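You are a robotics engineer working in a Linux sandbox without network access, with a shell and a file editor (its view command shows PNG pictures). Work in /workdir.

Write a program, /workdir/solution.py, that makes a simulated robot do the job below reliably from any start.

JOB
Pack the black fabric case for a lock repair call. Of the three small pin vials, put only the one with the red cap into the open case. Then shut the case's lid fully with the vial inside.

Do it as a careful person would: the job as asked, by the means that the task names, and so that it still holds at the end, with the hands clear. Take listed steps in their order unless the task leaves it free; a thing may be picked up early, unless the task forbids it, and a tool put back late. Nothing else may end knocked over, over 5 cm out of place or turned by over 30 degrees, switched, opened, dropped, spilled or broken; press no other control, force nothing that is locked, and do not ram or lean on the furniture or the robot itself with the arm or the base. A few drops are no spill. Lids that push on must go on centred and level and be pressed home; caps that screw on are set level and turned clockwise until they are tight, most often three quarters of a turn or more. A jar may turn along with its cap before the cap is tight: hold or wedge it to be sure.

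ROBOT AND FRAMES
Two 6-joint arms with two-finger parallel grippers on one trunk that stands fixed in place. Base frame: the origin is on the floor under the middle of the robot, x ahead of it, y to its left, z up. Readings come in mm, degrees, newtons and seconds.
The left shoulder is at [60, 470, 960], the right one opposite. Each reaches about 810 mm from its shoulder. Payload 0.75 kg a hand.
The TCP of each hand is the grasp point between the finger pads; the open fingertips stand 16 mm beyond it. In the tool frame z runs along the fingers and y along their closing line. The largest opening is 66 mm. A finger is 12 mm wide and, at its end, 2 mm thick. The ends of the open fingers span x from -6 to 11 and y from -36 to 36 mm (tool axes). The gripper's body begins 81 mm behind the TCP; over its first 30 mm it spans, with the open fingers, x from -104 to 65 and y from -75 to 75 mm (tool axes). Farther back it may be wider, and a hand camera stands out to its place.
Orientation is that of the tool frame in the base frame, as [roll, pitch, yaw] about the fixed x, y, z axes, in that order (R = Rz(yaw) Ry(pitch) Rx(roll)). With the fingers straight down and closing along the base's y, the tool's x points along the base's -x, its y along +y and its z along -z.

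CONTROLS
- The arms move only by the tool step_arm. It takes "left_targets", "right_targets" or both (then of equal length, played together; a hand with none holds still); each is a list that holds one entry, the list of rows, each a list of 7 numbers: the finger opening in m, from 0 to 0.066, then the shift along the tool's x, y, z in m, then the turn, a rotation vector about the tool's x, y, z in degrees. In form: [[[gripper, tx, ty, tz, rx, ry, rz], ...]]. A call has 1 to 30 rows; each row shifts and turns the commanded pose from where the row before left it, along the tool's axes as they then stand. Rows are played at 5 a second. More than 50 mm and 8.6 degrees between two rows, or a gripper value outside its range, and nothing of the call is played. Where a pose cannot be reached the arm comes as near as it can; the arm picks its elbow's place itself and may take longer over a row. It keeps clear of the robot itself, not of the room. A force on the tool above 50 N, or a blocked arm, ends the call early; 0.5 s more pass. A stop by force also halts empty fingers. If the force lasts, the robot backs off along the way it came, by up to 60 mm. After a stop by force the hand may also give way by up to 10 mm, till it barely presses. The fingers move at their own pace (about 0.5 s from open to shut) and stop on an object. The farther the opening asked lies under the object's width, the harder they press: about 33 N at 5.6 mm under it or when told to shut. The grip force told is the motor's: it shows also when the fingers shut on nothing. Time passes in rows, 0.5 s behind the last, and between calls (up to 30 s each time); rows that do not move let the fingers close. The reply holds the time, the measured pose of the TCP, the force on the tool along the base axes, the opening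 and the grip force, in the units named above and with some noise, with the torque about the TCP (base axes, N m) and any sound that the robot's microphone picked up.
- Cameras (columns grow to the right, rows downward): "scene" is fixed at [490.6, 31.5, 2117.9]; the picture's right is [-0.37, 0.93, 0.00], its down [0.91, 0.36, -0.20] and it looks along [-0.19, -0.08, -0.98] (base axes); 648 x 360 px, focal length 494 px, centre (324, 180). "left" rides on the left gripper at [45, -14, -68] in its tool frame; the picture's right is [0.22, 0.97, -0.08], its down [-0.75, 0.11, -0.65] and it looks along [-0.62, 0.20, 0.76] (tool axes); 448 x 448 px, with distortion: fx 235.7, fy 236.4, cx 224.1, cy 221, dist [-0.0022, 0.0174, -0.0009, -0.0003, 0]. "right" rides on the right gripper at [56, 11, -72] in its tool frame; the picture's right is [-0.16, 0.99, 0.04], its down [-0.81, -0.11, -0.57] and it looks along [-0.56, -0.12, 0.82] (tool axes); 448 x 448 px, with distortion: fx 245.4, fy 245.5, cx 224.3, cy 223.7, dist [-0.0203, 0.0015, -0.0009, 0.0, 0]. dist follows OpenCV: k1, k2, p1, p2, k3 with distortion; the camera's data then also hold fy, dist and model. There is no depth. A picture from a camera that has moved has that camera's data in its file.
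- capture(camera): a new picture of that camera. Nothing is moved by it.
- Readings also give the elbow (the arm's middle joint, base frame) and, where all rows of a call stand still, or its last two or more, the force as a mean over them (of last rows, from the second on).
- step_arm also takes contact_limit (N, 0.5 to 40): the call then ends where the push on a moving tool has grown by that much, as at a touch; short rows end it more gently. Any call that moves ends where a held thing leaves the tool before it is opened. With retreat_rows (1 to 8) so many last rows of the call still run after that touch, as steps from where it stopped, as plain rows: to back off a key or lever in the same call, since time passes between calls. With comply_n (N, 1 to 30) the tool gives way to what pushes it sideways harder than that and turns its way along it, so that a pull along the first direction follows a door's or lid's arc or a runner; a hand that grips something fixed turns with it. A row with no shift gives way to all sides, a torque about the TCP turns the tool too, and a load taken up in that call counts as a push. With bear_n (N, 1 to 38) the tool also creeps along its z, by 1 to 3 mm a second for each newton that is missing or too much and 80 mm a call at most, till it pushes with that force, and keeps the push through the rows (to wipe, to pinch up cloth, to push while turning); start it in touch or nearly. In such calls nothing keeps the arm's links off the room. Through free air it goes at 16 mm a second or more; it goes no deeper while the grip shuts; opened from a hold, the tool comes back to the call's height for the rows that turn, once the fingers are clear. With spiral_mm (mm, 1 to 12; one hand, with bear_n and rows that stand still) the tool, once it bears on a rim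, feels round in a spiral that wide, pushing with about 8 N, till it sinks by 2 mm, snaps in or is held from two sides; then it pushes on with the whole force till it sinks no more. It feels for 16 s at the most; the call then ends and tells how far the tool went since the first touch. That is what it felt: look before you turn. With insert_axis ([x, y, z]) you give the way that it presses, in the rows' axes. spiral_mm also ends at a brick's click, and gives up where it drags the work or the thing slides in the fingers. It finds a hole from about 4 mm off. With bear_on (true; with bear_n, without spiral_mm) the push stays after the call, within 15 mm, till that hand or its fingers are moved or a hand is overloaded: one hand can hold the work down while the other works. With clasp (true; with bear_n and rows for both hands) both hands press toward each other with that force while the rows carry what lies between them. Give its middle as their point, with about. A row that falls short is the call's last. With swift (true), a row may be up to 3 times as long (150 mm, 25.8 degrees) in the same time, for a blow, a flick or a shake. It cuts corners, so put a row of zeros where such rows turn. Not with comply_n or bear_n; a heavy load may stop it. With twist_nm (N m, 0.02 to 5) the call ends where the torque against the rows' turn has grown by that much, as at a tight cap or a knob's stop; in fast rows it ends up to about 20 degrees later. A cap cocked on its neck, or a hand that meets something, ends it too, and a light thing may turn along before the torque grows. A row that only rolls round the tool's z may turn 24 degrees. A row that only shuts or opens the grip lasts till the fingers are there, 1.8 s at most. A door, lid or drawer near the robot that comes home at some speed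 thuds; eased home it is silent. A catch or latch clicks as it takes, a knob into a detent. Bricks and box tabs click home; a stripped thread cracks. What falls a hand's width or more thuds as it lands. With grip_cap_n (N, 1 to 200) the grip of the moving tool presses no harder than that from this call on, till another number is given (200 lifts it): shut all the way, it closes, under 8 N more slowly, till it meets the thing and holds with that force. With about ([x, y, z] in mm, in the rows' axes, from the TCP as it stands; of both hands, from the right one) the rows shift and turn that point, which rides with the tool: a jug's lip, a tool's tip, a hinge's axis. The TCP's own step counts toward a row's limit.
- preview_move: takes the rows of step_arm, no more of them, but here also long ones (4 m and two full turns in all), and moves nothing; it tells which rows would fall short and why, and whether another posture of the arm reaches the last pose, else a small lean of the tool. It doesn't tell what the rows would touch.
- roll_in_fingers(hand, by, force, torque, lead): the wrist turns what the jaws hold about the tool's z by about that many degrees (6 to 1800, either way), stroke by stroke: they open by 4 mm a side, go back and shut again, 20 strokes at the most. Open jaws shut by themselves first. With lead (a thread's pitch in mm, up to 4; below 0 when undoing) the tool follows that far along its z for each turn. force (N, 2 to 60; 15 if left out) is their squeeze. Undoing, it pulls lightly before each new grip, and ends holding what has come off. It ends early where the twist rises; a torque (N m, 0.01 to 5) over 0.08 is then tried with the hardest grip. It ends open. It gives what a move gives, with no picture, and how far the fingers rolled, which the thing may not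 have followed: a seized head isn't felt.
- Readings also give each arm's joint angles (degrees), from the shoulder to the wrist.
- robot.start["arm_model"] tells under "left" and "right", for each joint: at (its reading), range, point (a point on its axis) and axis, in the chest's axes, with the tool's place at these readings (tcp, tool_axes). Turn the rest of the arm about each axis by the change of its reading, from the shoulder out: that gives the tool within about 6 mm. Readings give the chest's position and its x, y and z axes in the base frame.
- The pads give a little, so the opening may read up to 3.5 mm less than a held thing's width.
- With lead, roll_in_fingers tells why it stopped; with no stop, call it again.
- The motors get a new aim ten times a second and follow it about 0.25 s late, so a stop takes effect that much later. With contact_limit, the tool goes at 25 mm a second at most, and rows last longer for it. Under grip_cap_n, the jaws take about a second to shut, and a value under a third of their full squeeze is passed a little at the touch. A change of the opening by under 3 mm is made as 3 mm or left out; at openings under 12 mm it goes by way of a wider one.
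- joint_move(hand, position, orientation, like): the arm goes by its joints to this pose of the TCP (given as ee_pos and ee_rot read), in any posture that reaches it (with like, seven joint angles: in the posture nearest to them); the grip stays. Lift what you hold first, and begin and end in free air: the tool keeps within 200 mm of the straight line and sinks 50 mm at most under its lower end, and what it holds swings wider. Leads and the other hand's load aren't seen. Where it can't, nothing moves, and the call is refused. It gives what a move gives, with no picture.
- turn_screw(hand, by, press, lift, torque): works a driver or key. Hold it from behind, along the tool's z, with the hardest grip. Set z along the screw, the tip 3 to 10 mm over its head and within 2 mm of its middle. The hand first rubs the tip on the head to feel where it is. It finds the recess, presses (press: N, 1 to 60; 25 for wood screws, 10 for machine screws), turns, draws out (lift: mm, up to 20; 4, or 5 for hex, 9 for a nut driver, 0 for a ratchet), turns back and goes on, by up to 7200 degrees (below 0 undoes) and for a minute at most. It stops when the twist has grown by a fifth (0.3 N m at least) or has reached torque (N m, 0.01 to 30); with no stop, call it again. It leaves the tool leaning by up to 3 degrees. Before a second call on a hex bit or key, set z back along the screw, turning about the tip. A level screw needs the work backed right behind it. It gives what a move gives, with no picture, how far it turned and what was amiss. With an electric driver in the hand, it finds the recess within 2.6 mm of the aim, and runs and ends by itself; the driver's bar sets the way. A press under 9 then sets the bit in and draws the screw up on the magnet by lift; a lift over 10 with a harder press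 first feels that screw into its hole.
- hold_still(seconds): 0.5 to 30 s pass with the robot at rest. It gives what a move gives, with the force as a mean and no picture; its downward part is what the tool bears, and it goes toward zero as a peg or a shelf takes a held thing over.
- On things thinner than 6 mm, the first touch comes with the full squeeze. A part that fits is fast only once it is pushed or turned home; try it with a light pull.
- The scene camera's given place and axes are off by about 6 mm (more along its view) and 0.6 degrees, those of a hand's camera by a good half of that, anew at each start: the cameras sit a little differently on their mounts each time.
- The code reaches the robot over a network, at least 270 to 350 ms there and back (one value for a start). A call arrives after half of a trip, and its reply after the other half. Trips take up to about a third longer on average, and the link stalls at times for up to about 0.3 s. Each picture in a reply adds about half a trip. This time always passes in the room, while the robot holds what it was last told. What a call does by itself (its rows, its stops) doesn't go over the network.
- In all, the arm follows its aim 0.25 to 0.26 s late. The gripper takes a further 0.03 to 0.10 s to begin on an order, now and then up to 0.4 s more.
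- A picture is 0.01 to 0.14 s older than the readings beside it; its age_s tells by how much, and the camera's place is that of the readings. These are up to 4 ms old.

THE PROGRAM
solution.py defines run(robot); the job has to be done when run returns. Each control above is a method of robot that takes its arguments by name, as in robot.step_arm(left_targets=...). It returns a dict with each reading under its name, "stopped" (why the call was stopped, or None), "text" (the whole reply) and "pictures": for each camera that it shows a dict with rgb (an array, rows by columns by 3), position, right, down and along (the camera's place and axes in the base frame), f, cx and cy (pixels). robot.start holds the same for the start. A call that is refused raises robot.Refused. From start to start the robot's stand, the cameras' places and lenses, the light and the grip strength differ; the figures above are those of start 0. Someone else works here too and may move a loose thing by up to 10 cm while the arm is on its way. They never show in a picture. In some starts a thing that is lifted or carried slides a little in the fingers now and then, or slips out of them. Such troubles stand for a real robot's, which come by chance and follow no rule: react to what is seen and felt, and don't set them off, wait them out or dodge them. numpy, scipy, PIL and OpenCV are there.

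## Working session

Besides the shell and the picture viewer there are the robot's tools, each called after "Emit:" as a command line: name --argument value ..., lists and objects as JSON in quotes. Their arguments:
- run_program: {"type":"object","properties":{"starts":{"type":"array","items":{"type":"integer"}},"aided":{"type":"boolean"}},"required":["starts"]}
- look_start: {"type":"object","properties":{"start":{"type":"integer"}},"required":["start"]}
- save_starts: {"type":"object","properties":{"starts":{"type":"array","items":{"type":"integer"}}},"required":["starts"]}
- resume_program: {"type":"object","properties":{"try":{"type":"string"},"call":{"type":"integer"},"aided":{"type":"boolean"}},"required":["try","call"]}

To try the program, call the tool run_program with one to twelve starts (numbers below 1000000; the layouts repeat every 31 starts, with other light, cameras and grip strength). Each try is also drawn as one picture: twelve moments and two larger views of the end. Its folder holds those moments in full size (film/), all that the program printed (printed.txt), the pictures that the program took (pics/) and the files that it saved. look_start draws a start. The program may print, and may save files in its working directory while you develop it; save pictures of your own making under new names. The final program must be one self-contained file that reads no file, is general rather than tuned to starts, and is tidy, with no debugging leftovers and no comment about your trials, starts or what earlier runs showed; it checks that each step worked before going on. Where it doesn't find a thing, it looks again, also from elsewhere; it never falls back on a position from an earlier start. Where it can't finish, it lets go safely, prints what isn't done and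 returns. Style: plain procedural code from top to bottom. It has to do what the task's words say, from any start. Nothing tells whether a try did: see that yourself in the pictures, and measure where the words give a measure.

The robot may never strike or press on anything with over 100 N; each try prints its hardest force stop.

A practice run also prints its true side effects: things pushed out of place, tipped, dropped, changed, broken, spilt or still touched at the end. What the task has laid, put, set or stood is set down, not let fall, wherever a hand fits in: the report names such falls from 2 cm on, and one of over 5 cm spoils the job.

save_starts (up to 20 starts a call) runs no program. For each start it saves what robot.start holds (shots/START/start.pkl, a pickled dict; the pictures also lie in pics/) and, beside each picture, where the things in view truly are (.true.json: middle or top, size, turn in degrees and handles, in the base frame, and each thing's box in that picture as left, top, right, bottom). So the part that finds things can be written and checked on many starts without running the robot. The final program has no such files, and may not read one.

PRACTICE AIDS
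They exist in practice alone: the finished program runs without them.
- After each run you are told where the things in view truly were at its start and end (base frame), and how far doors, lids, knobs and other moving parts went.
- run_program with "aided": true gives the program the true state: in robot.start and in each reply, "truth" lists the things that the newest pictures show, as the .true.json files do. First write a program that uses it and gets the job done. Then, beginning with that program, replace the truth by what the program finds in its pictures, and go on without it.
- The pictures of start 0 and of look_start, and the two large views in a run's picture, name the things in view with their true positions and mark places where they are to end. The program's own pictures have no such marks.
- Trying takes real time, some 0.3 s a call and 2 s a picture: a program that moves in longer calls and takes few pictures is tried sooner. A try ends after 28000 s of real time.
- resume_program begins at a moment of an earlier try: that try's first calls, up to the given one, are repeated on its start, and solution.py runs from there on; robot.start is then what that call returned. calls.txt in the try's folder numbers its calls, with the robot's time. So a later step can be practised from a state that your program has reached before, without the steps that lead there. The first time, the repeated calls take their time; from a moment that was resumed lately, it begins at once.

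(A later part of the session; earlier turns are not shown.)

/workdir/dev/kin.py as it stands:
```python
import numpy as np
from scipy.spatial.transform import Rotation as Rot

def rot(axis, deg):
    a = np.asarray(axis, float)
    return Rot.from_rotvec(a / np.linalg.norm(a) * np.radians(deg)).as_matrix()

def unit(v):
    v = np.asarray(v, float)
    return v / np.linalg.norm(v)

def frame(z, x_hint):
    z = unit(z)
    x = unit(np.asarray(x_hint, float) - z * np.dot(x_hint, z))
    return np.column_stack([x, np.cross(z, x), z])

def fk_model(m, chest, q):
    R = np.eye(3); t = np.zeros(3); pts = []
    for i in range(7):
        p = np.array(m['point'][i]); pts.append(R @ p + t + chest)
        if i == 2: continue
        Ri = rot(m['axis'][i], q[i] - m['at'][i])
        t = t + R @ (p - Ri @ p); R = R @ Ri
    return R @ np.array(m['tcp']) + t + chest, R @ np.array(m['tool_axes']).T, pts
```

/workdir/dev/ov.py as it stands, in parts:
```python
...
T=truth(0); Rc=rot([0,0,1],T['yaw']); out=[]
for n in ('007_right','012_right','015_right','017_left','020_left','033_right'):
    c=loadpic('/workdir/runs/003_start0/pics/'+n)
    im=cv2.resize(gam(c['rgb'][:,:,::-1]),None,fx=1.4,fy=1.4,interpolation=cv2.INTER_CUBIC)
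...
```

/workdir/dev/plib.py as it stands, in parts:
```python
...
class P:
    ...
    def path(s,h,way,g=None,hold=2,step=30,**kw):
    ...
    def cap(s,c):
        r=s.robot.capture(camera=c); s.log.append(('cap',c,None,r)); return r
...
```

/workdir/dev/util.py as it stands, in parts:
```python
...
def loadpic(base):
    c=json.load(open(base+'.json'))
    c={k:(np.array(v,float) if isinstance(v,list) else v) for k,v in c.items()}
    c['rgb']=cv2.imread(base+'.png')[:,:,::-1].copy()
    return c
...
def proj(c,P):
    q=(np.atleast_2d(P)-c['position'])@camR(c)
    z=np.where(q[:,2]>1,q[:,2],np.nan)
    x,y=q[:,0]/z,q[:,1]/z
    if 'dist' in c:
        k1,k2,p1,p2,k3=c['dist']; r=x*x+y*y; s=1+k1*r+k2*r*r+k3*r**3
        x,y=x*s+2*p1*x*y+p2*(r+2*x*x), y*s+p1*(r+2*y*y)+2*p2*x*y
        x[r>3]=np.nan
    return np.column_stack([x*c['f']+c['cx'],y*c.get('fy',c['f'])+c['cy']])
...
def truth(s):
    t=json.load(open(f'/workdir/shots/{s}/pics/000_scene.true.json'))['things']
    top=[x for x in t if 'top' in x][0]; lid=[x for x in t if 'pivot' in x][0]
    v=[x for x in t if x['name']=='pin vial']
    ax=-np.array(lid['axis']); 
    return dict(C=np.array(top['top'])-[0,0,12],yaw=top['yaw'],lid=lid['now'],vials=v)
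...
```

View /workdir/z.png

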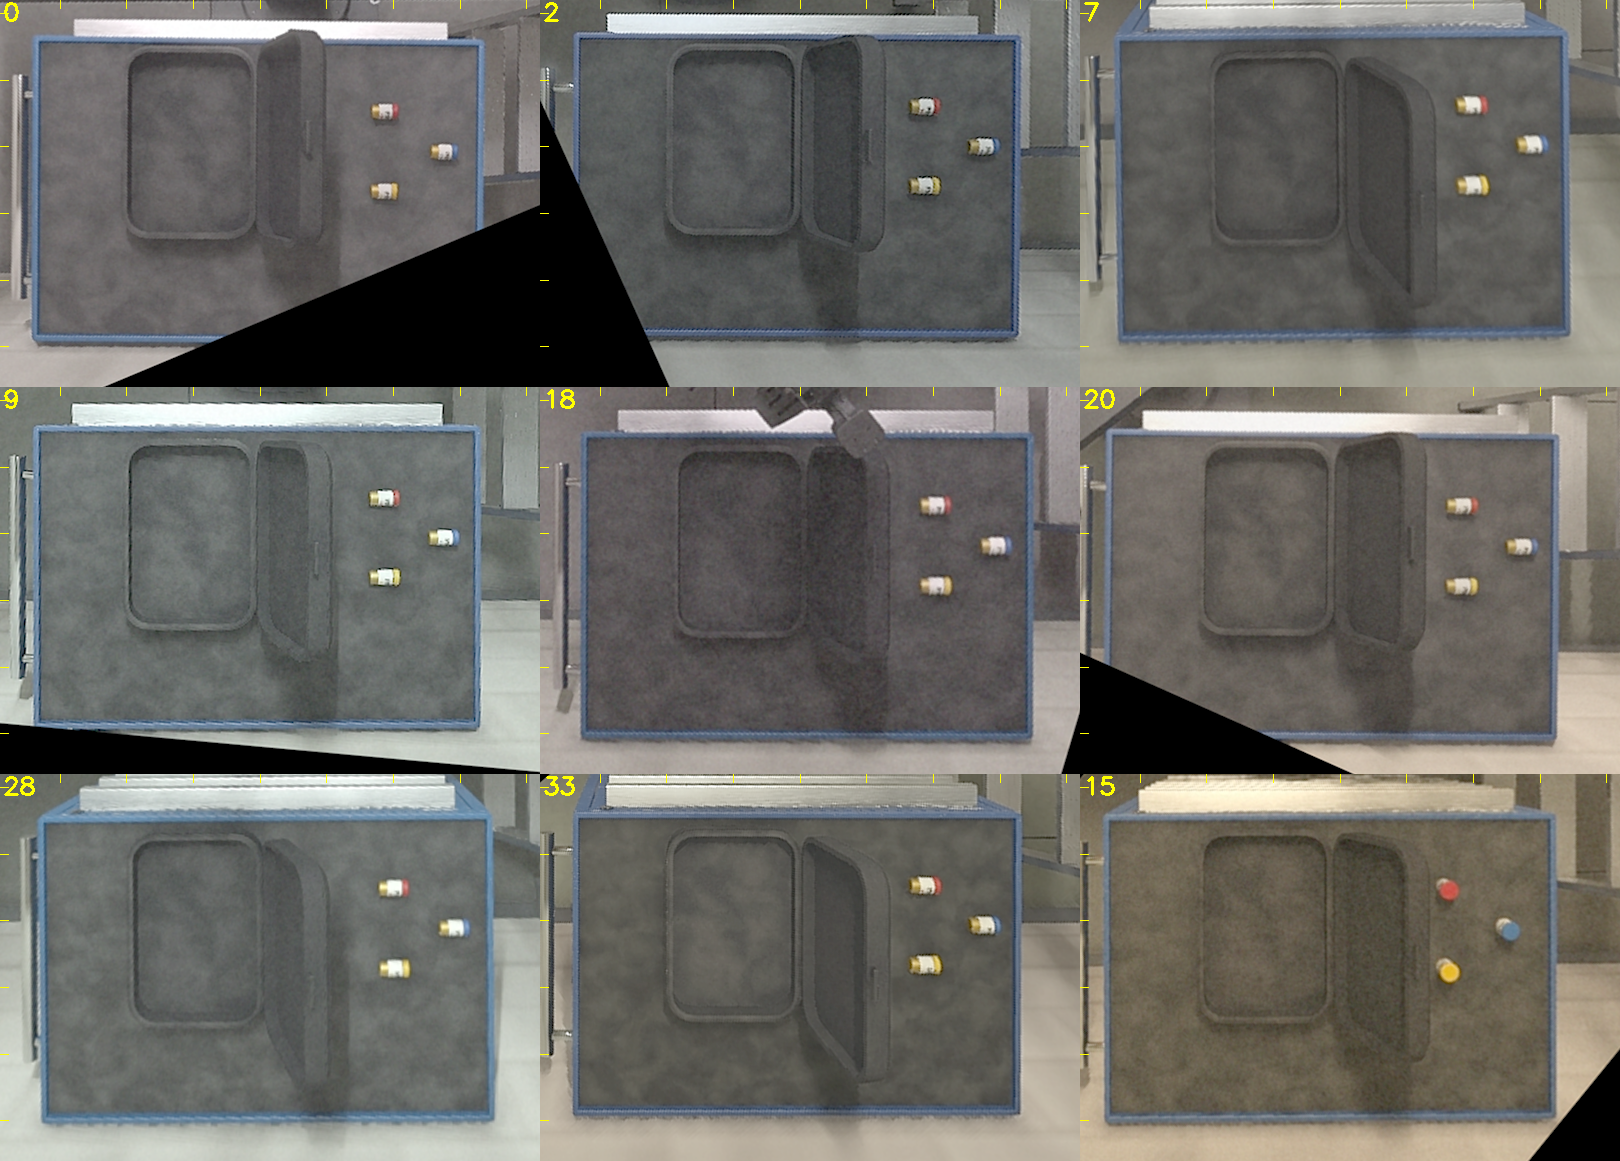

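```bash
mkdir -p /workdir/src; cd /workdir; cat > src/p1.py <<'E'
"""Put the red-capped pin vial into the black case, then shut the case's lid.

Lengths are in mm, angles in degrees, and poses are 4 x 4 matrices in the base frame.
"""
from itertools import product
from types import SimpleNamespace

import cv2
import numpy as np
from scipy import fft, ndimage
from scipy.optimize import least_squares, minimize
from scipy.spatial.transform import Rotation

X, Y, Z = np.eye(3)
SIDES = ("left", "right")

# The cart's top: half sizes of the mat, and the blue rim round it.
MAT = (218, 328)
RIM_WIDTH, RIM_HEIGHT = 10, 12

# The case: its origin is under the tray's middle, x runs along the hinge and y toward it.
CASE = (140, 98)
CORNER, WALL, FLOOR, BRIM = 35, 10, 12, 42
HINGE = np.array([0, 98, 43])
LID, CHAMFER = 37, 10

# A vial: its origin is its middle and z points to the cap. Its size is measured, from these guesses.
VIAL_WIDTH, VIAL_LENGTH = 23, 41
CAP_HEIGHT, BODY_WIDTH = 0.35, 0.86     # as parts of the cap's width

OPEN, FINGERTIP = 66, 16


class Setback(Exception):
    """A step did not work; the text says what was seen or felt."""


# ---------------------------------------------------------------- geometry

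def unit(v):
    return v / np.linalg.norm(v, axis=-1, keepdims=True)


def shift(*offset):
    offset = np.asarray(offset[0] if len(offset) == 1 else offset, float)
    pose = np.tile(np.eye(4), offset.shape[:-1] + (1, 1))
    pose[..., :3, 3] = offset
    return pose


def turn(axis, degrees=1.0):
    vector = np.multiply.outer(degrees, axis)
    pose = shift(np.zeros(vector.shape))
    pose[..., :3, :3] = Rotation.from_rotvec(vector.reshape(-1, 3), degrees=True).as_matrix().reshape(vector.shape + (3,))
    return pose


def pointing(origin, z, x_hint):
    """The pose at origin with its z along z and its x as near to x_hint as can be."""
    pose = shift(origin)
    y = unit(np.cross(z, x_hint))
    pose[:3, :3] = np.column_stack([np.cross(y, unit(z)), y, unit(z)])
    return pose


def moved(pose, points):
    return points @ np.swapaxes(pose[..., :3, :3], -1, -2) + pose[..., None, :3, 3]


def local(pose, points):
    return (points - pose[:3, 3]) @ pose[:3, :3]


def step_between(a, b):
    """The shift and the rotation vector that lead from pose a to pose b, in a's axes."""
    step = np.linalg.inv(a) @ b
    return step[:3, 3], Rotation.from_matrix(step[:3, :3]).as_rotvec(degrees=True)


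def lid_pose(case_pose, angle):
    """The lid's frame: its origin is the middle of its opening and z leads out through its top."""
    return case_pose @ shift(HINGE) @ turn(X, -np.asarray(angle, float)) @ shift(0, -CASE[1], 0)


def outline(half, corner, inset, z, spacing=8):
    """Points along a rounded rectangle drawn in by inset, and the directions in which it runs."""
    radius, corners = max(corner - inset, 0.5), []
    for k, signs in enumerate(((1, 1), (-1, 1), (-1, -1), (1, -1))):
        arc = np.radians(90 * k + np.linspace(0, 90, 7))
        corners.append(np.multiply(signs, np.subtract(half, inset + radius)) + radius * np.column_stack([np.cos(arc), np.sin(arc)]))
    points, along = spread(np.vstack(corners), spacing)
    return np.column_stack([points, np.full(len(points), z)]), np.column_stack([along, np.zeros(len(along))])


def spread(corners, spacing):
    """Evenly spaced points round a closed polygon, and the directions of its sides there."""
    sides = np.roll(corners, -1, axis=0) - corners
    lengths = np.linalg.norm(sides, axis=1)
    ends = np.cumsum(lengths)
    at = np.arange(spacing / 2, ends[-1], spacing)
    k = np.searchsorted(ends, at)
    along = sides[k] / lengths[k, None]
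    return corners[k] + along * (at - ends[k] + lengths[k])[:, None], along


def solid(a, b):
    """Signed distance to the region where both of two signed distances are negative."""
    return np.hypot(np.maximum(a, 0), np.maximum(b, 0)) + np.minimum(np.maximum(a, b), 0)


def outside(points, half, corner=0):
    """How far the points lie outside a rounded rectangle, seen from above."""
    return solid(abs(points[..., 0]) - half[0] + corner, abs(points[..., 1]) - half[1] + corner) - corner


def tray_distance(case, points):
    """Distance to the tray's wall."""
    p = local(case.pose, points)
    return solid(abs(outside(p, CASE, CORNER) + WALL / 2) - WALL / 2, p[..., 2] - BRIM)


def lid_distance(case, points):
    p = local(lid_pose(case.pose, case.lid), points)
    edge = outside(p, CASE, CORNER)
    wall = solid(abs(edge + WALL / 2) - WALL / 2, abs(p[..., 2] - (LID - CHAMFER) / 2) - (LID - CHAMFER) / 2)
    return np.minimum(wall, solid(edge + CHAMFER / 2, abs(p[..., 2] - LID + CHAMFER / 2) - CHAMFER / 2))


def climb(score, start, steps):
    """The nearby maximum of score: its value and its place."""
    start = np.asarray(start, float)
    best = minimize(lambda u: -score(start + u * steps), np.zeros(len(start)), method="Nelder-Mead",
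                    options=dict(initial_simplex=np.eye(len(start) + 1, len(start), -1), xatol=0.05, fatol=1e-3))
    return -best.fun, start + best.x * steps


E
cat > src/p2.py <<'E'
# ---------------------------------------------------------------- seeing

def as_view(picture):
    """A picture without distortion or colour cast, with its camera's lens and pose."""
    lens = np.array([[picture["f"], 0, picture["cx"]], [0, picture.get("fy", picture["f"]), picture["cy"]], [0, 0, 1.0]])
    rgb = np.asarray(picture["rgb"], np.float32)
    if picture.get("dist") is not None:
        rgb = cv2.undistort(rgb, lens, np.array(picture["dist"], float))
    rgb = rgb / np.median((rgb + 1) / (rgb.mean(axis=2, keepdims=True) + 1), axis=(0, 1))
    pose = pointing(picture["position"], np.array(picture["along"], float), np.array(picture["right"], float))
    return SimpleNamespace(rgb=rgb, lens=lens, pose=pose, shade=np.log(cv2.GaussianBlur(rgb.mean(axis=2), (0, 0), 0.8) + 8))


def project(view, points):
    p = local(view.pose, points) @ view.lens.T
    return p[..., :2] / np.maximum(p[..., 2:], 1)


def on_level(view, pixels, z):
    """Where the pixels' lines of sight meet the height z."""
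    rays = np.insert(np.asarray(pixels, float), 2, 1, axis=-1) @ (view.pose[:3, :3] @ np.linalg.inv(view.lens)).T
    return view.pose[:3, 3] + rays * (z - view.pose[2, 3]) / np.minimum(rays[..., 2:], -1e-3)


def sample(image, pixels):
    return ndimage.map_coordinates(image, [pixels[..., 1], pixels[..., 0]], order=1, mode="nearest")


def edge_field(shade):
    """Edges as complex numbers of size up to 1, turned by twice the angle of their slope."""
    down, across = np.gradient(shade)
    slope = across + 1j * down
    return slope ** 2 / (abs(slope) ** 2 + (2.5 * np.median(abs(slope))) ** 2 + 1e-9)


def from_above(view, image, middle, reach, cell):
    """The image laid on the level plane through middle (x along its rows), and its cells' places."""
    ticks = np.arange(-reach, reach, cell)
    places = middle + np.stack(np.broadcast_arrays(ticks, ticks[:, None], 0), axis=-1)
    return sample(image, project(view, places)), places


def best_matches(field, places, points, weights, spin):
    """Slide and turn a pattern of weighted points over a field from above: (x, y, yaw), best first."""
    size, cell = len(field), places[0, 1, 0] - places[0, 0, 0]
    spectrum, found = fft.fft2(field.astype(np.complex64)), []
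    for yaw in np.arange(-90, 90, 2.5):
        pattern = np.zeros((size, size), np.complex64)
        at = np.round(moved(turn(Z, yaw), points) / cell).astype(int) % size
        np.add.at(pattern, (at[:, 1], at[:, 0]), weights * np.exp(1j * spin * np.radians(yaw)))
        match = fft.ifft2(spectrum * fft.fft2(pattern).conj()).real
        peak = np.unravel_index(match.argmax(), match.shape)
        found.append((match[peak], *places[peak][:2], yaw))
    return np.array(sorted(found, reverse=True))[:, 1:]


def find_cart(view, rough_height):
    """The pose of the mat's middle, from the blue rim, with x pointing away from the robot; or None."""
    red, green, blue = np.moveaxis(cv2.GaussianBlur(view.rgb, (0, 0), 0.8), 2, 0)
    blueness = np.clip((blue - red) / (red + green + blue + 30) - 0.03, 0, 0.2) / 0.2
    rim, along = outline(MAT, 0, -RIM_WIDTH / 2, RIM_HEIGHT)
    inward = np.cross(Z, along)
    middle = on_level(view, view.lens[:2, 2], rough_height + RIM_HEIGHT)
    field, places = from_above(view, cv2.GaussianBlur(blueness, (0, 0), 1.5), middle, 960, 6)
    x, y, yaw = best_matches(field, places, np.vstack([rim, rim + 25 * inward]), np.repeat([1, -1], len(rim)), 0)[0]

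    def score(v):
        pose = shift(v[:3]) @ turn(Z, v[3])
        return np.mean(sample(blueness, project(view, moved(pose, rim))) - sample(blueness, project(view, moved(pose, rim + 8 * inward))))

    fit, v = climb(score, [x, y, rough_height, yaw], [4, 4, 10, 1])
    return shift(v[:3]) @ turn(Z, v[3]) if fit > 0.12 else None


TRAY_EDGES = [np.vstack(part) for part in zip(*(outline(CASE, CORNER, inset, z) for inset, z in
                                                ((0, BRIM), (WALL, BRIM), (WALL, FLOOR), (0, 0))))]
LID_EDGES = [np.vstack(part) for part in zip(*(outline(CASE, CORNER, inset, z) for inset, z in
                                               ((0, 0), (WALL, 0), (WALL, LID - CHAMFER), (0, LID - CHAMFER), (CHAMFER, LID))))]


def case_edges(case):
    """Points on the edges of tray and lid, and a second point a little way on from each."""
    parts = ((case.pose, TRAY_EDGES), (lid_pose(case.pose, case.lid), LID_EDGES))
    return [np.vstack([moved(pose, points + on * along) for pose, (points, along) in parts]) for on in (0, 1)]


def in_sight(view, case, points):
    """Which of the points the case doesn't hide."""
    sight = points[:, None] + unit(view.pose[:3, 3] - points)[:, None] * np.arange(4, 240, 6)[:, None]
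    return np.minimum(tray_distance(case, sight), lid_distance(case, sight)).min(axis=1) > -0.8


def find_case(view, cart):
    """The case's pose and its lid's angle, from its edges; or None."""
    edges, level = edge_field(view.shade), cart[2, 3]

    def placed(v):
        return SimpleNamespace(pose=shift(v[0], v[1], level) @ turn(Z, v[2]), lid=np.clip(v[3], 0, 115))

    def shown(v):
        return in_sight(view, placed(v), case_edges(placed(v))[0])

    def score(v, seen):
        here, on = (project(view, points[seen]) for points in case_edges(placed(v)))
        way = unit(on - here) @ [1, 1j]
        return -np.sum((sample(edges, here) * way.conj() ** 2).real) / np.sqrt(len(here))

    shade, places = from_above(view, view.shade, cart[:3, 3] + BRIM * Z, 400, 2.5)
    field = edge_field(shade) * (outside(local(cart, places), MAT) < -2)
    field = ndimage.gaussian_filter(field, 1.0)
    points, along = (part[TRAY_EDGES[0][:, 2] == BRIM] for part in TRAY_EDGES)
    matches = best_matches(field, places, points, -(along[:, :2] @ [1, 1j]) ** 2, 2)
    x, y, yaw = matches[0]
    guesses = [(x, y, yaw + half_turn, lid) for half_turn in (0, 180) for lid in (0, *range(45, 116, 5))]
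    guesses.sort(key=lambda v: -score(v, shown(v)))
    fits = [climb(lambda v, seen=shown(guess): score(v, seen), guess, [2, 2, 1, 2]) for guess in guesses[:3]]
    fit, v = max(fits, key=lambda found: found[0])
    case = placed(v)
    case.fit = fit
    return case


E
cat > dev/t_scene.py <<'E'
import sys,time; sys.path.insert(0,'/workdir/dev')
import util as U
exec(open('/workdir/src/p1.py').read()+open('/workdir/src/p2.py').read())
def yaw(T): return np.degrees(np.arctan2(T[1,0],T[0,0]))
if __name__=='__main__':
  E=[]
  for s in map(int,sys.argv[1:]) if sys.argv[1:] else range(40):
    T=U.truth(s); v=as_view(U.loadpic(f'/workdir/shots/{s}/pics/000_scene')); t=time.time()
    cart=find_cart(v,960); t1=time.time(); case=find_case(v,cart); t2=time.time()
    tc=shift(T['C'])@turn(Z,T['yaw'])
    print(s,'cart',np.round(local(tc,cart[:3,3])),round(yaw(cart)-T['yaw'],1),'case',np.round(local(tc,case.pose[:3,3])),round(yaw(case.pose)-T['yaw'],1),'lid',round(case.lid-T['lid'],1),'rel',np.round(local(case.pose,cart[:3,3])[:2]),'fit',round(case.fit,1),round(t1-t,1),round(t2-t1,1),flush=True)
E
python3 dev/t_scene.py
```

```text
0 cart [64. 96. -8.] -0.5 case [-7. -5. -8.] -0.5 lid 1.4 rel [ 70. 101.] fit 12.0 0.1 0.3
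1 cart [ 74. 104. -14.] -0.3 case [  4.   5. -14.] -0.8 lid -110.0 rel [ 68. 100.] fit 13.4 0.1 0.3
2 cart [ 57.  97. -19.] -0.3 case [-13.  -2. -19.] -0.5 lid 1.2 rel [70. 99.] fit 14.4 0.1 0.3
3 cart [ 73. 107. -12.] -0.0 case [  3.   5. -12.] -0.1 lid 0.6 rel [ 70. 102.] fit 14.0 0.1 0.3
4 cart [75. 99. -6.] -0.4 case [ 4. -5. -6.] -0.4 lid 3.2 rel [ 70. 104.] fit 13.3 0.1 0.3
5 cart [ 68. 106.  -3.] 0.2 case [-1.  5. -3.] 0.1 lid 0.4 rel [ 69. 101.] fit 15.0 0.1 0.2
6 cart [62. 98. -1.] 0.4 case [-5.  0. -1.] 0.7 lid 0.5 rel [68. 97.] fit 13.7 0.1 0.3
7 cart [ 58. 103.  -4.] 0.6 case [-6.  4. -4.] 0.4 lid 0.7 rel [66. 99.] fit 12.5 0.1 0.3
8 cart [79. 96. -8.] -0.0 case [22. -3. -8.] -0.3 lid 1.5 rel [ 56. 100.] fit 13.2 0.1 0.3
9 cart [ 67.  95. -18.] 0.1 case [ -2.  -6. -18.] -0.1 lid 1.0 rel [ 68. 101.] fit 11.9 0.1 0.3
10 cart [ 63. 105. -16.] -0.0 case [ -7.   4. -16.] -0.1 lid 0.6 rel [ 71. 102.] fit 11.5 0.1 0.3
11 cart [180.  -9.   5.] -89.8 case [ 0. -3.  5.] -0.1 lid 0.6 rel [180.  -5.] fit 13.7 0.1 0.3
12 cart [ 60. 103. -18.] -1.3 case [-10.   5. -18.] -0.9 lid 1.2 rel [68. 98.] fit 14.2 0.1 0.3
13 cart [ 74. 104.   0.] -0.3 case [5. 5. 0.] 0.1 lid 0.3 rel [68. 99.] fit 13.7 0.1 0.3
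14 cart [510. 268.   9.] -77.9 case [329. 245.   9.] -165.0 lid 3.2 rel [-180.   25.] fit 6.2 0.1 0.2
15 cart [68. 84. -3.] 0.3 case [ 14. -17.  -3.] 0.6 lid 2.9 rel [ 56. 101.] fit 9.8 0.1 0.3
16 cart [ 62. 104. -16.] -0.1 case [ -4.   1. -16.] -0.2 lid 0.9 rel [ 65. 103.] fit 12.9 0.1 0.3
17 cart [ 63.  98. -10.] -0.1 case [ -8.  -4. -10.] 0.3 lid 1.4 rel [ 71. 102.] fit 12.9 0.1 0.3
18 cart [ 77. 110.  -4.] -0.1 case [ 7.  9. -4.] -0.1 lid 1.7 rel [ 69. 100.] fit 9.1 0.1 0.2
19 cart [ 74. 104.  -8.] -0.6 case [ 6.  4. -8.] -0.8 lid 0.3 rel [ 67. 101.] fit 12.9 0.1 0.3
20 cart [76. 86.  0.] -0.6 case [  4. -11.   0.] -0.4 lid 1.7 rel [71. 98.] fit 11.8 0.1 0.3
21 cart [62. 91. -9.] -0.1 case [-6. -7. -9.] -0.2 lid -110.0 rel [68. 99.] fit 12.0 0.1 0.2
22 cart [ 60. 110. -11.] -0.9 case [ -9.  10. -11.] -1.1 lid -0.2 rel [ 67. 101.] fit 12.7 0.1 0.3
23 cart [ 77.  87. -17.] 0.2 case [  7. -12. -17.] 0.3 lid 0.9 rel [71. 99.] fit 11.7 0.1 0.2
24 cart [ 72.  94. -23.] -0.4 case [  1.  -7. -23.] -0.7 lid 1.1 rel [ 69. 102.] fit 14.0 0.1 0.3
25 cart [72. 97. -3.] 0.0 case [ 2.  3. -3.] 179.8 lid -1.2 rel [-70. -94.] fit 12.1 0.1 0.3
26 cart [ 71. 105.  -4.] 0.2 case [ 1.  5. -4.] 0.1 lid 0.2 rel [ 70. 100.] fit 14.8 0.1 0.3
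27 cart [67. 99. -5.] 0.2 case [-3. -2. -5.] 1.3 lid 2.2 rel [72. 99.] fit 12.1 0.1 0.3
28 cart [ 71. 109.  -3.] 0.5 case [11. 14. -3.] -179.5 lid -35.1 rel [-61. -95.] fit 9.7 0.1 0.3
29 cart [ 74.  99. -20.] -0.3 case [  7.  -3. -20.] -0.4 lid 1.7 rel [ 67. 102.] fit 13.3 0.1 0.3
30 cart [ 70.  99. -10.] 0.3 case [  1.  -1. -10.] 0.6 lid 0.3 rel [70. 99.] fit 13.0 0.1 0.2
31 cart [66. 95.  3.] -0.1 case [-5. -3.  3.] 0.5 lid 0.9 rel [71. 98.] fit 13.1 0.1 0.3
32 cart [ 66. 110. -15.] 0.1 case [ -3.  11. -15.] -0.1 lid -0.4 rel [68. 99.] fit 14.3 0.1 0.3
33 cart [ 70.  97. -18.] -0.0 case [  4.  -0. -18.] -0.2 lid 1.0 rel [66. 98.] fit 15.8 0.1 0.3
34 cart [ 63. 112. -13.] -0.4 case [ -6.  11. -13.] -0.9 lid -0.0 rel [ 68. 102.] fit 13.1 0.1 0.3
35 cart [ 61. 109.  -2.] -0.0 case [ 4.  6. -2.] 0.1 lid 1.3 rel [ 57. 103.] fit 9.8 0.1 0.3
36 cart [ 60.  94. -16.] 0.4 case [  0.  -7. -16.] -0.8 lid 1.5 rel [ 58. 101.] fit 11.0 0.1 0.3
37 cart [ 77. 103. -11.] 0.0 case [ 10.   5. -11.] 0.5 lid 0.9 rel [68. 97.] fit 11.6 0.1 0.3
38 cart [ 58. 111.  -8.] -0.2 case [-10.   9.  -8.] 1.2 lid 1.5 rel [ 70. 100.] fit 14.6 0.1 0.3
39 cart [ 76. 111. -12.] 0.8 case [ 15.  15. -12.] -179.0 lid 0.4 rel [-62. -95.] fit 10.0 0.1 0.2
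```

```bash
cd /workdir; cat > dev/t_geo.py <<'E'
import sys,time; sys.path.insert(0,'/workdir/dev')
import util as U
exec(open('/workdir/src/p1.py').read()+open('/workdir/src/p2.py').read())
T=U.truth(0); tc=shift(T['C'])@turn(Z,T['yaw'])
ims=[]
rng=np.random.default_rng(0)
for name in ('007_right','010_right','012_right','015_right'):
    v=as_view(U.loadpic('/workdir/runs/003_start0/pics/'+name)); P0=v.pose.copy()
    case=SimpleNamespace(pose=tc,lid=110.)
    seen=in_sight(v,case,case_edges(case)[0]); A,B=[p[seen] for p in case_edges(case)]
    E0=edge_field(v.shade)
    def score(u,E):
        v.pose=P0@shift(u[:3])@turn(u[3:]); here,on=project(v,A),project(v,B); way=unit(on-here)@[1,1j]
        ok=(here>2).all(1)&(here<445).all(1)
        return -np.sum(((sample(E,here)*way.conj()**2).real)[ok])/20
    E2=ndimage.gaussian_filter(E0,3)
    best=max((climb(lambda u:score(u,E2),rng.normal(0,1,6)*[4,4,4,2.5,2.5,2.5],[4,4,4,1,1,1]) for i in range(25)),key=lambda b:b[0])
    for k in range(3): best=climb(lambda u:score(u,E0),best[1],[2,2,2,.5,.5,.5])
    print(name,np.round(best[0],1),np.round(best[1],1)); score(best[1],E0)
    im=cv2.resize(np.clip(255*(v.rgb/110)**0.8,0,255).astype(np.uint8)[:,:,::-1],None,fx=2,fy=2,interpolation=cv2.INTER_CUBIC)
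    for u,w in project(v,A):
        if 0<u<448 and 0<w<448: im[int(2*w+.5):int(2*w+.5)+2,int(2*u+.5):int(2*u+.5)+2]=(0,255,255)
    ims.append(im)
cv2.imwrite('/workdir/z.png',np.vstack([np.hstack(ims[:2]),np.hstack(ims[2:])]))
E
python3 dev/t_geo.py
```

```text
007_right 10.8 [ 9.7  5.   0.8  1.2 -4.3 -1.3]
010_right 8.6 [ 15.5 -10.5 -19.4   0.1  -5.2  -0.4]
012_right 13.1 [-0.1 -3.3  2.6  1.6 -1.7 -1.7]
015_right 17.1 [14.3  5.9 -7.8  3.4 -3.4 -1.8]
```

View /workdir/z.png

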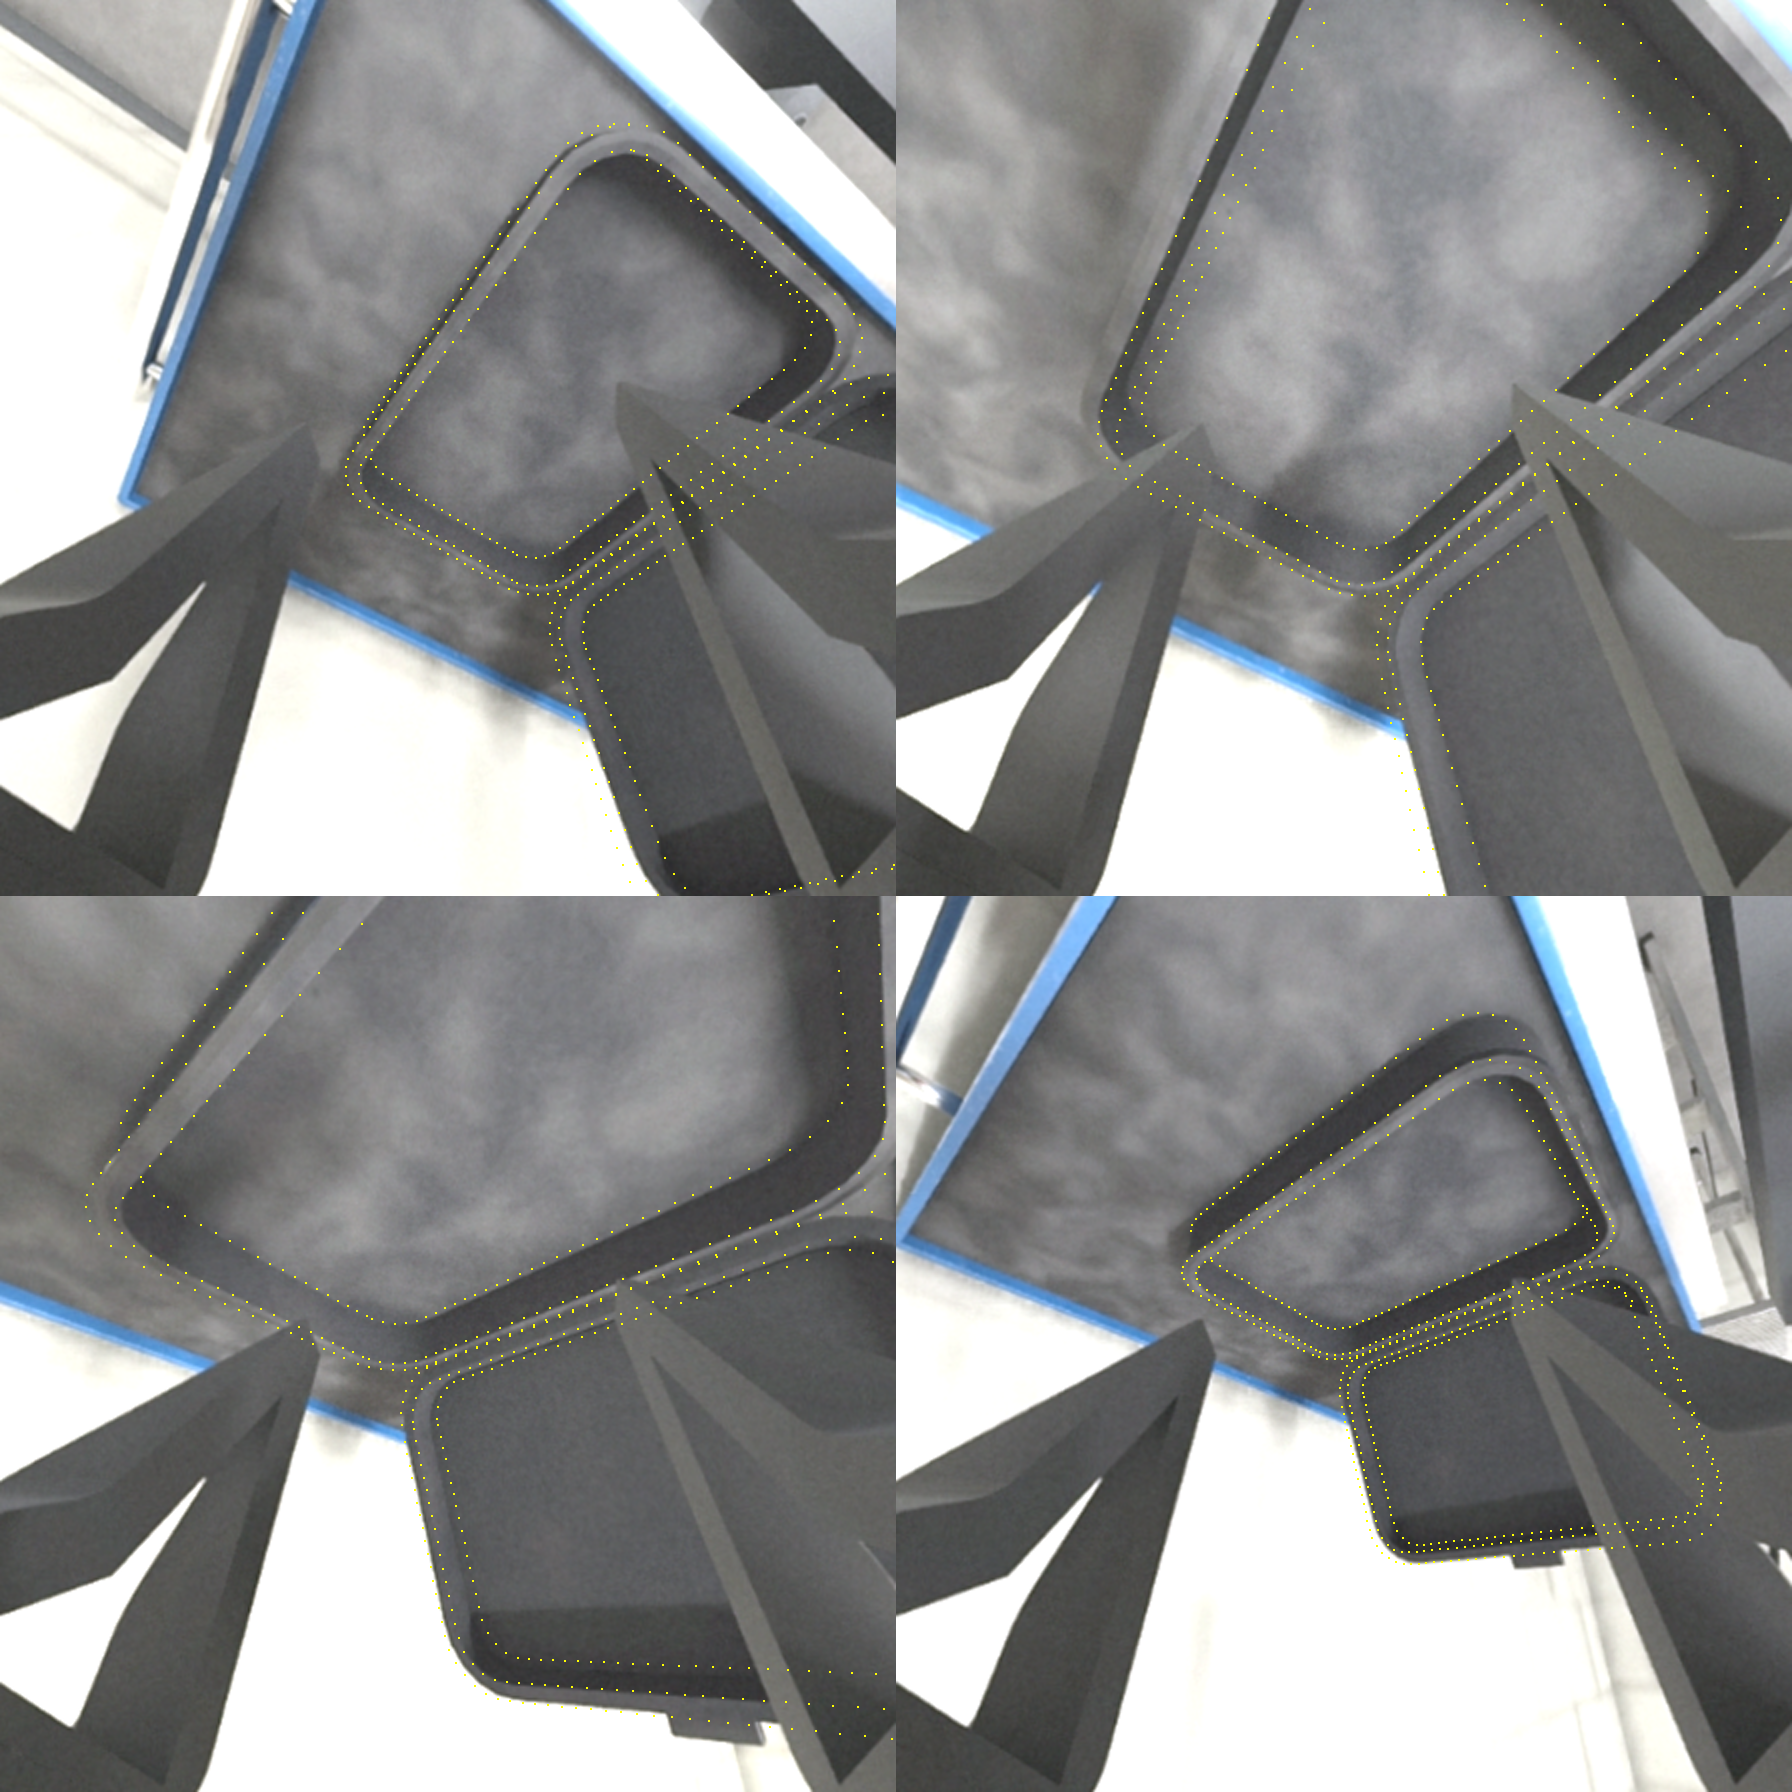

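```bash
cd /workdir; sed -i 's/order=1, mode="nearest")/order=1)/' src/p2.py; cat > dev/t_scan.py <<'E'
import sys,time; sys.path.insert(0,'/workdir/dev')
import util as U
exec(open('/workdir/src/p1.py').read()+open('/workdir/src/p2.py').read())
ins=np.arange(-8,22,1.); zs=np.arange(-6,54,3.)
acc={k:np.zeros((len(zs),len(ins))) for k in ('tray','lid','tray_s','lid_s')}
cnt={k:np.zeros((len(zs),len(ins)))+1e-9 for k in acc}
for s in range(40):
    T=U.truth(s); v=as_view(U.loadpic(f'/workdir/shots/{s}/pics/000_scene'))
    tc=shift(T['C'])@turn(Z,T['yaw']); cart=tc@shift(69,100,0)
    red, green, blue = np.moveaxis(cv2.GaussianBlur(v.rgb, (0, 0), 0.8), 2, 0)
    B = np.clip((blue - red) / (red + green + blue + 30) - 0.03, 0, 0.2) / 0.2
    rim, along = outline(MAT, 0, -RIM_WIDTH / 2, RIM_HEIGHT); inw=np.cross(Z,along)
    def sc(u):
        P=cart@shift(u[:3])@turn(Z,u[3]); a,b=project(v,moved(P,rim)),project(v,moved(P,rim+8*inw))
        return np.mean(sample(B,a)-sample(B,b))
    f,u=max((climb(sc,[x,y,0,0],[3,3,5,.5]) for x in (-8,8) for y in (-8,8)),key=lambda b:b[0])
    tc=cart@shift(u[:3])@turn(Z,u[3])@shift(-69,-100,0)
    case=SimpleNamespace(pose=tc,lid=T['lid']); E=edge_field(v.shade)
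    gy,gx=np.gradient(v.shade); G=(gx+1j*gy); G=G/np.sqrt(abs(G)**2+(2.5*np.median(abs(G)))**2)
    for k,P in (('tray',tc),('lid',lid_pose(tc,T['lid']))):
        for i,z in enumerate(zs):
            for j,n in enumerate(ins):
                p,a=outline(CASE,CORNER,n,z,16); p3=moved(P,p)
                h=project(v,p3); way=unit(project(v,moved(P,p+a))-h)@[1,1j]
                acc[k][i,j]+=-np.mean((sample(E,h)*way.conj()**2).real); cnt[k][i,j]+=1
                inn=project(v,moved(P,p+np.cross(Z,a)))-h; inn=inn@[1,1j]; nrm=way*1j; nrm=nrm*np.sign((inn*nrm.conj()).real)
                acc[k+'_s'][i,j]+=np.mean((sample(G,h)*nrm.conj()).real); cnt[k+'_s'][i,j]+=1
np.set_printoptions(linewidth=250)
for k in acc:
    print(k,'\n   ',ins.astype(int)[::2])
    for z,row in list(zip(zs,acc[k]/cnt[k]))[::1]: print('%3d'%z,' '.join('%3d'%(100*x) for x in row[::2]))
E
python3 dev/t_scan.py
```

```text
tray 
    [-8 -6 -4 -2  0  2  4  6  8 10 12 14 16 18 20]
 -6  40  45  49  54  55  54  51  45  32  21  15  12  14  16  16
 -3  40  43  48  54  56  56  52  48  34  23  15  12  13  15  16
  0  39  42  46  53  57  57  53  50  37  24  15  11  12  15  16
  3  38  40  45  52  58  58  54  53  41  25  15  10  11  14  15
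  6  37  39  44  51  58  59  56  55  45  28  16   9  11  14  15
  9  36  39  43  51  58  60  57  57  49  31  16   9  10  13  14
 12  35  38  43  50  57  60  57  58  53  35  17   9  10  13  13
 15  33  38  43  50  57  59  58  59  56  40  18   9   9  12  12
 18  31  37  44  49  56  59  58  59  59  45  20   9   9  11  11
 21  29  37  44  49  55  60  59  59  60  49  24  10   8  10  10
 24  27  36  45  50  54  60  60  59  61  53  29  12   8   9   9
 27  26  34  45  50  54  59  62  60  61  55  34  14   7   8   8
 30  26  32  45  51  53  58  62  62  61  57  38  17   7   8   8
 33  25  30  44  51  52  56  62  64  61  58  40  20   8   8   8
 36  24  29  43  52  52  54  62  66  63  59  42  22   9   9   8
 39  23  28  42  53  52  51  59  67  67  60  43  24  11  10   9
 42  21  26  40  54  54  49  56  67  71  61  44  25  14  10   9
 45  20  25  37  53  57  48  51  67  74  64  45  27  16  12   9
 48  19  23  34  52  59  49  47  65  76  67  46  30  19  13  10
 51  19  23  31  49  60  51  44  62  75  70  48  32  22  15  10
lid 
    [-8 -6 -4 -2  0  2  4  6  8 10 12 14 16 18 20]
 -6  31  31  31  33  33  32  31  29  30  31  32  30  31  27  25
 -3  36  39  42  44  43  40  40  43  46  44  36  29  24  20  17
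  0  30  36  42  50  56  56  53  52  49  40  31  25  19  14   9
  3  27  32  38  44  46  45  44  46  44  41  32  24  18  14  10
  6  24  26  28  28  29  30  31  32  32  33  30  26  21  18  17
  9  20  21  21  20  19  18  18  19  21  25  24  24  22  19  19
 12  16  16  17  14  14  12  11  12  16  19  19  20  21  22  26
 15  12  12  13  13  13  13  12  14  17  20  20  23  24  24  24
 18  11  12  14  15  16  17  19  22  24  22  19  17  14  12  10
 21  18  19  21  20  21  22  20  20  18  13   9   6   5   3   3
 24  26  27  27  26  25  21  17  13   8   5   4   3   3   2   2
 27  28  29  29  29  27  22  17  11   7   4   4   3   3   3   2
 30  27  27  27  25  24  23  20  17  13  10   8   6   6   3   2
 33  17  21  23  22  24  24  21  20  16  13  12  11   9   7   4
 36   9  10  12  15  19  22  21  21  18  16  13  11  11  10   9
 39   8   8   6   5   8  12  15  16  16  16  15  15  13  11  10
 42   7   7   5   4   3   3   4   6   9  12  13  14  13  13  14
 45   6   6   5   4   2   2   2   1   2   4   8  10  10  11  12
 48   4   5   4   3   2   2   2   1   2   1   3   4   7   9  10
 51   4   4   3   2   2   2   2   2   2   2   2   2   3   4   7
tray_s 
    [-8 -6 -4 -2  0  2  4  6  8 10 12 14 16 18 20]
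 -6  -2  -8 -12 -13 -10  -3   0  -1  -5  -4   1  13  23  30  32
 -3   0  -5 -10 -13 -12  -7  -1  -1  -4  -5   0  12  22  29  32
  0   0  -2  -8 -13 -14 -10  -3  -2  -4  -5   0  11  21  28  32
  3   2   0  -5 -12 -16 -13  -7  -3  -3  -4  -1   9  19  27  32
  6   2   4  -1 -11 -17 -17 -10  -5  -2  -4  -2   8  18  26  32
  9   2   7   1  -8 -18 -20 -15  -8  -2  -3  -2   6  16  26  32
 12   2  10   5  -5 -17 -24 -21 -11  -3  -1  -2   4  15  25  32
 15   2  11   9  -1 -15 -26 -28 -15  -5   0  -1   3  13  25  32
 18   1  13  12   3 -12 -27 -34 -21  -8   0   0   2  13  24  32
 21  -1  14  16   8  -8 -27 -39 -29 -12   0   2   3  12  24  33
 24  -4  14  19  14  -3 -25 -42 -38 -18  -2   4   5  12  23  33
 27  -8  12  21  20   2 -21 -44 -47 -25  -6   6   8  12  23  32
 30 -12  10  24  26  10 -17 -44 -55 -35 -12   7  11  14  23  31
 33 -16   6  25  32  18 -11 -43 -61 -46 -18   6  15  17  23  31
 36 -20   0  24  37  28  -4 -41 -65 -57 -25   4  18  20  23  30
 39 -22  -7  20  41  37   4 -39 -68 -68 -33   1  20  24  24  29
 42 -25 -13  15  42  46  14 -34 -69 -76 -42  -1  22  27  25  29
 45 -27 -20   9  42  51  25 -28 -69 -82 -52  -6  23  30  26  28
 48 -29 -26   3  40  54  33 -19 -67 -84 -62 -12  23  31  27  28
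 51 -30 -30  -3  37  55  39 -10 -62 -84 -69 -19  21  32  28  28
lid_s 
    [-8 -6 -4 -2  0  2  4  6  8 10 12 14 16 18 20]
 -6 -15 -10  -5  -1   3   4   0  -6 -12 -18 -21 -26 -26 -24 -20
 -3 -14 -18 -22 -26 -28 -31 -34 -35 -33 -30 -26 -20 -11  -1   5
  0 -21 -31 -41 -46 -49 -50 -49 -42 -33 -25 -15  -1   6   8   7
  3 -25 -31 -33 -33 -31 -31 -29 -27 -26 -29 -27 -19 -14 -12 -10
  6 -17 -14 -11  -8  -8 -10 -14 -21 -31 -42 -44 -40 -33 -25 -19
  9  -7  -4  -4  -2  -4  -8 -15 -23 -32 -38 -38 -36 -34 -32 -29
 12  -3  -5  -8  -9 -10 -11 -13 -20 -28 -33 -32 -31 -32 -34 -35
 15  -6 -10 -13 -15 -15 -14 -17 -24 -29 -31 -30 -30 -31 -31 -30
 18 -10 -15 -18 -18 -19 -21 -27 -32 -33 -30 -23 -19 -17 -14 -11
 21 -10 -17 -20 -22 -23 -24 -27 -29 -25 -18 -10  -5   0   3   3
 24  -9 -11 -14 -16 -17 -16 -16 -12  -7  -2   2   4   5   7   9
 27 -18 -12  -7  -5  -5  -3   0   4   8  11  12  10   9   9  10
 30 -27 -22 -16  -9  -3   3   9  14  18  21  20  17  15  13  12
 33 -18 -19 -19 -17 -14  -9  -2   6  14  21  24  24  21  19  16
 36  -4  -6  -9 -13 -16 -18 -16  -9  -1   5  11  16  19  20  20
 39  -1  -1  -1  -3  -7 -12 -14 -16 -14 -10  -4   0   4   9  14
 42  -2  -2  -1  -1  -1  -2  -6 -10 -12 -14 -13 -11  -6   0   1
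 45  -2  -2  -2  -1  -2  -3  -3  -3  -4  -7  -9 -11 -11  -9  -6
 48  -3  -4  -2  -1  -2  -3  -2  -2   0   0  -2  -5  -7 -10 -10
 51  -3  -3  -2  -1  -1  -1  -1  -1   0   0   0   0  -1  -3  -6
```

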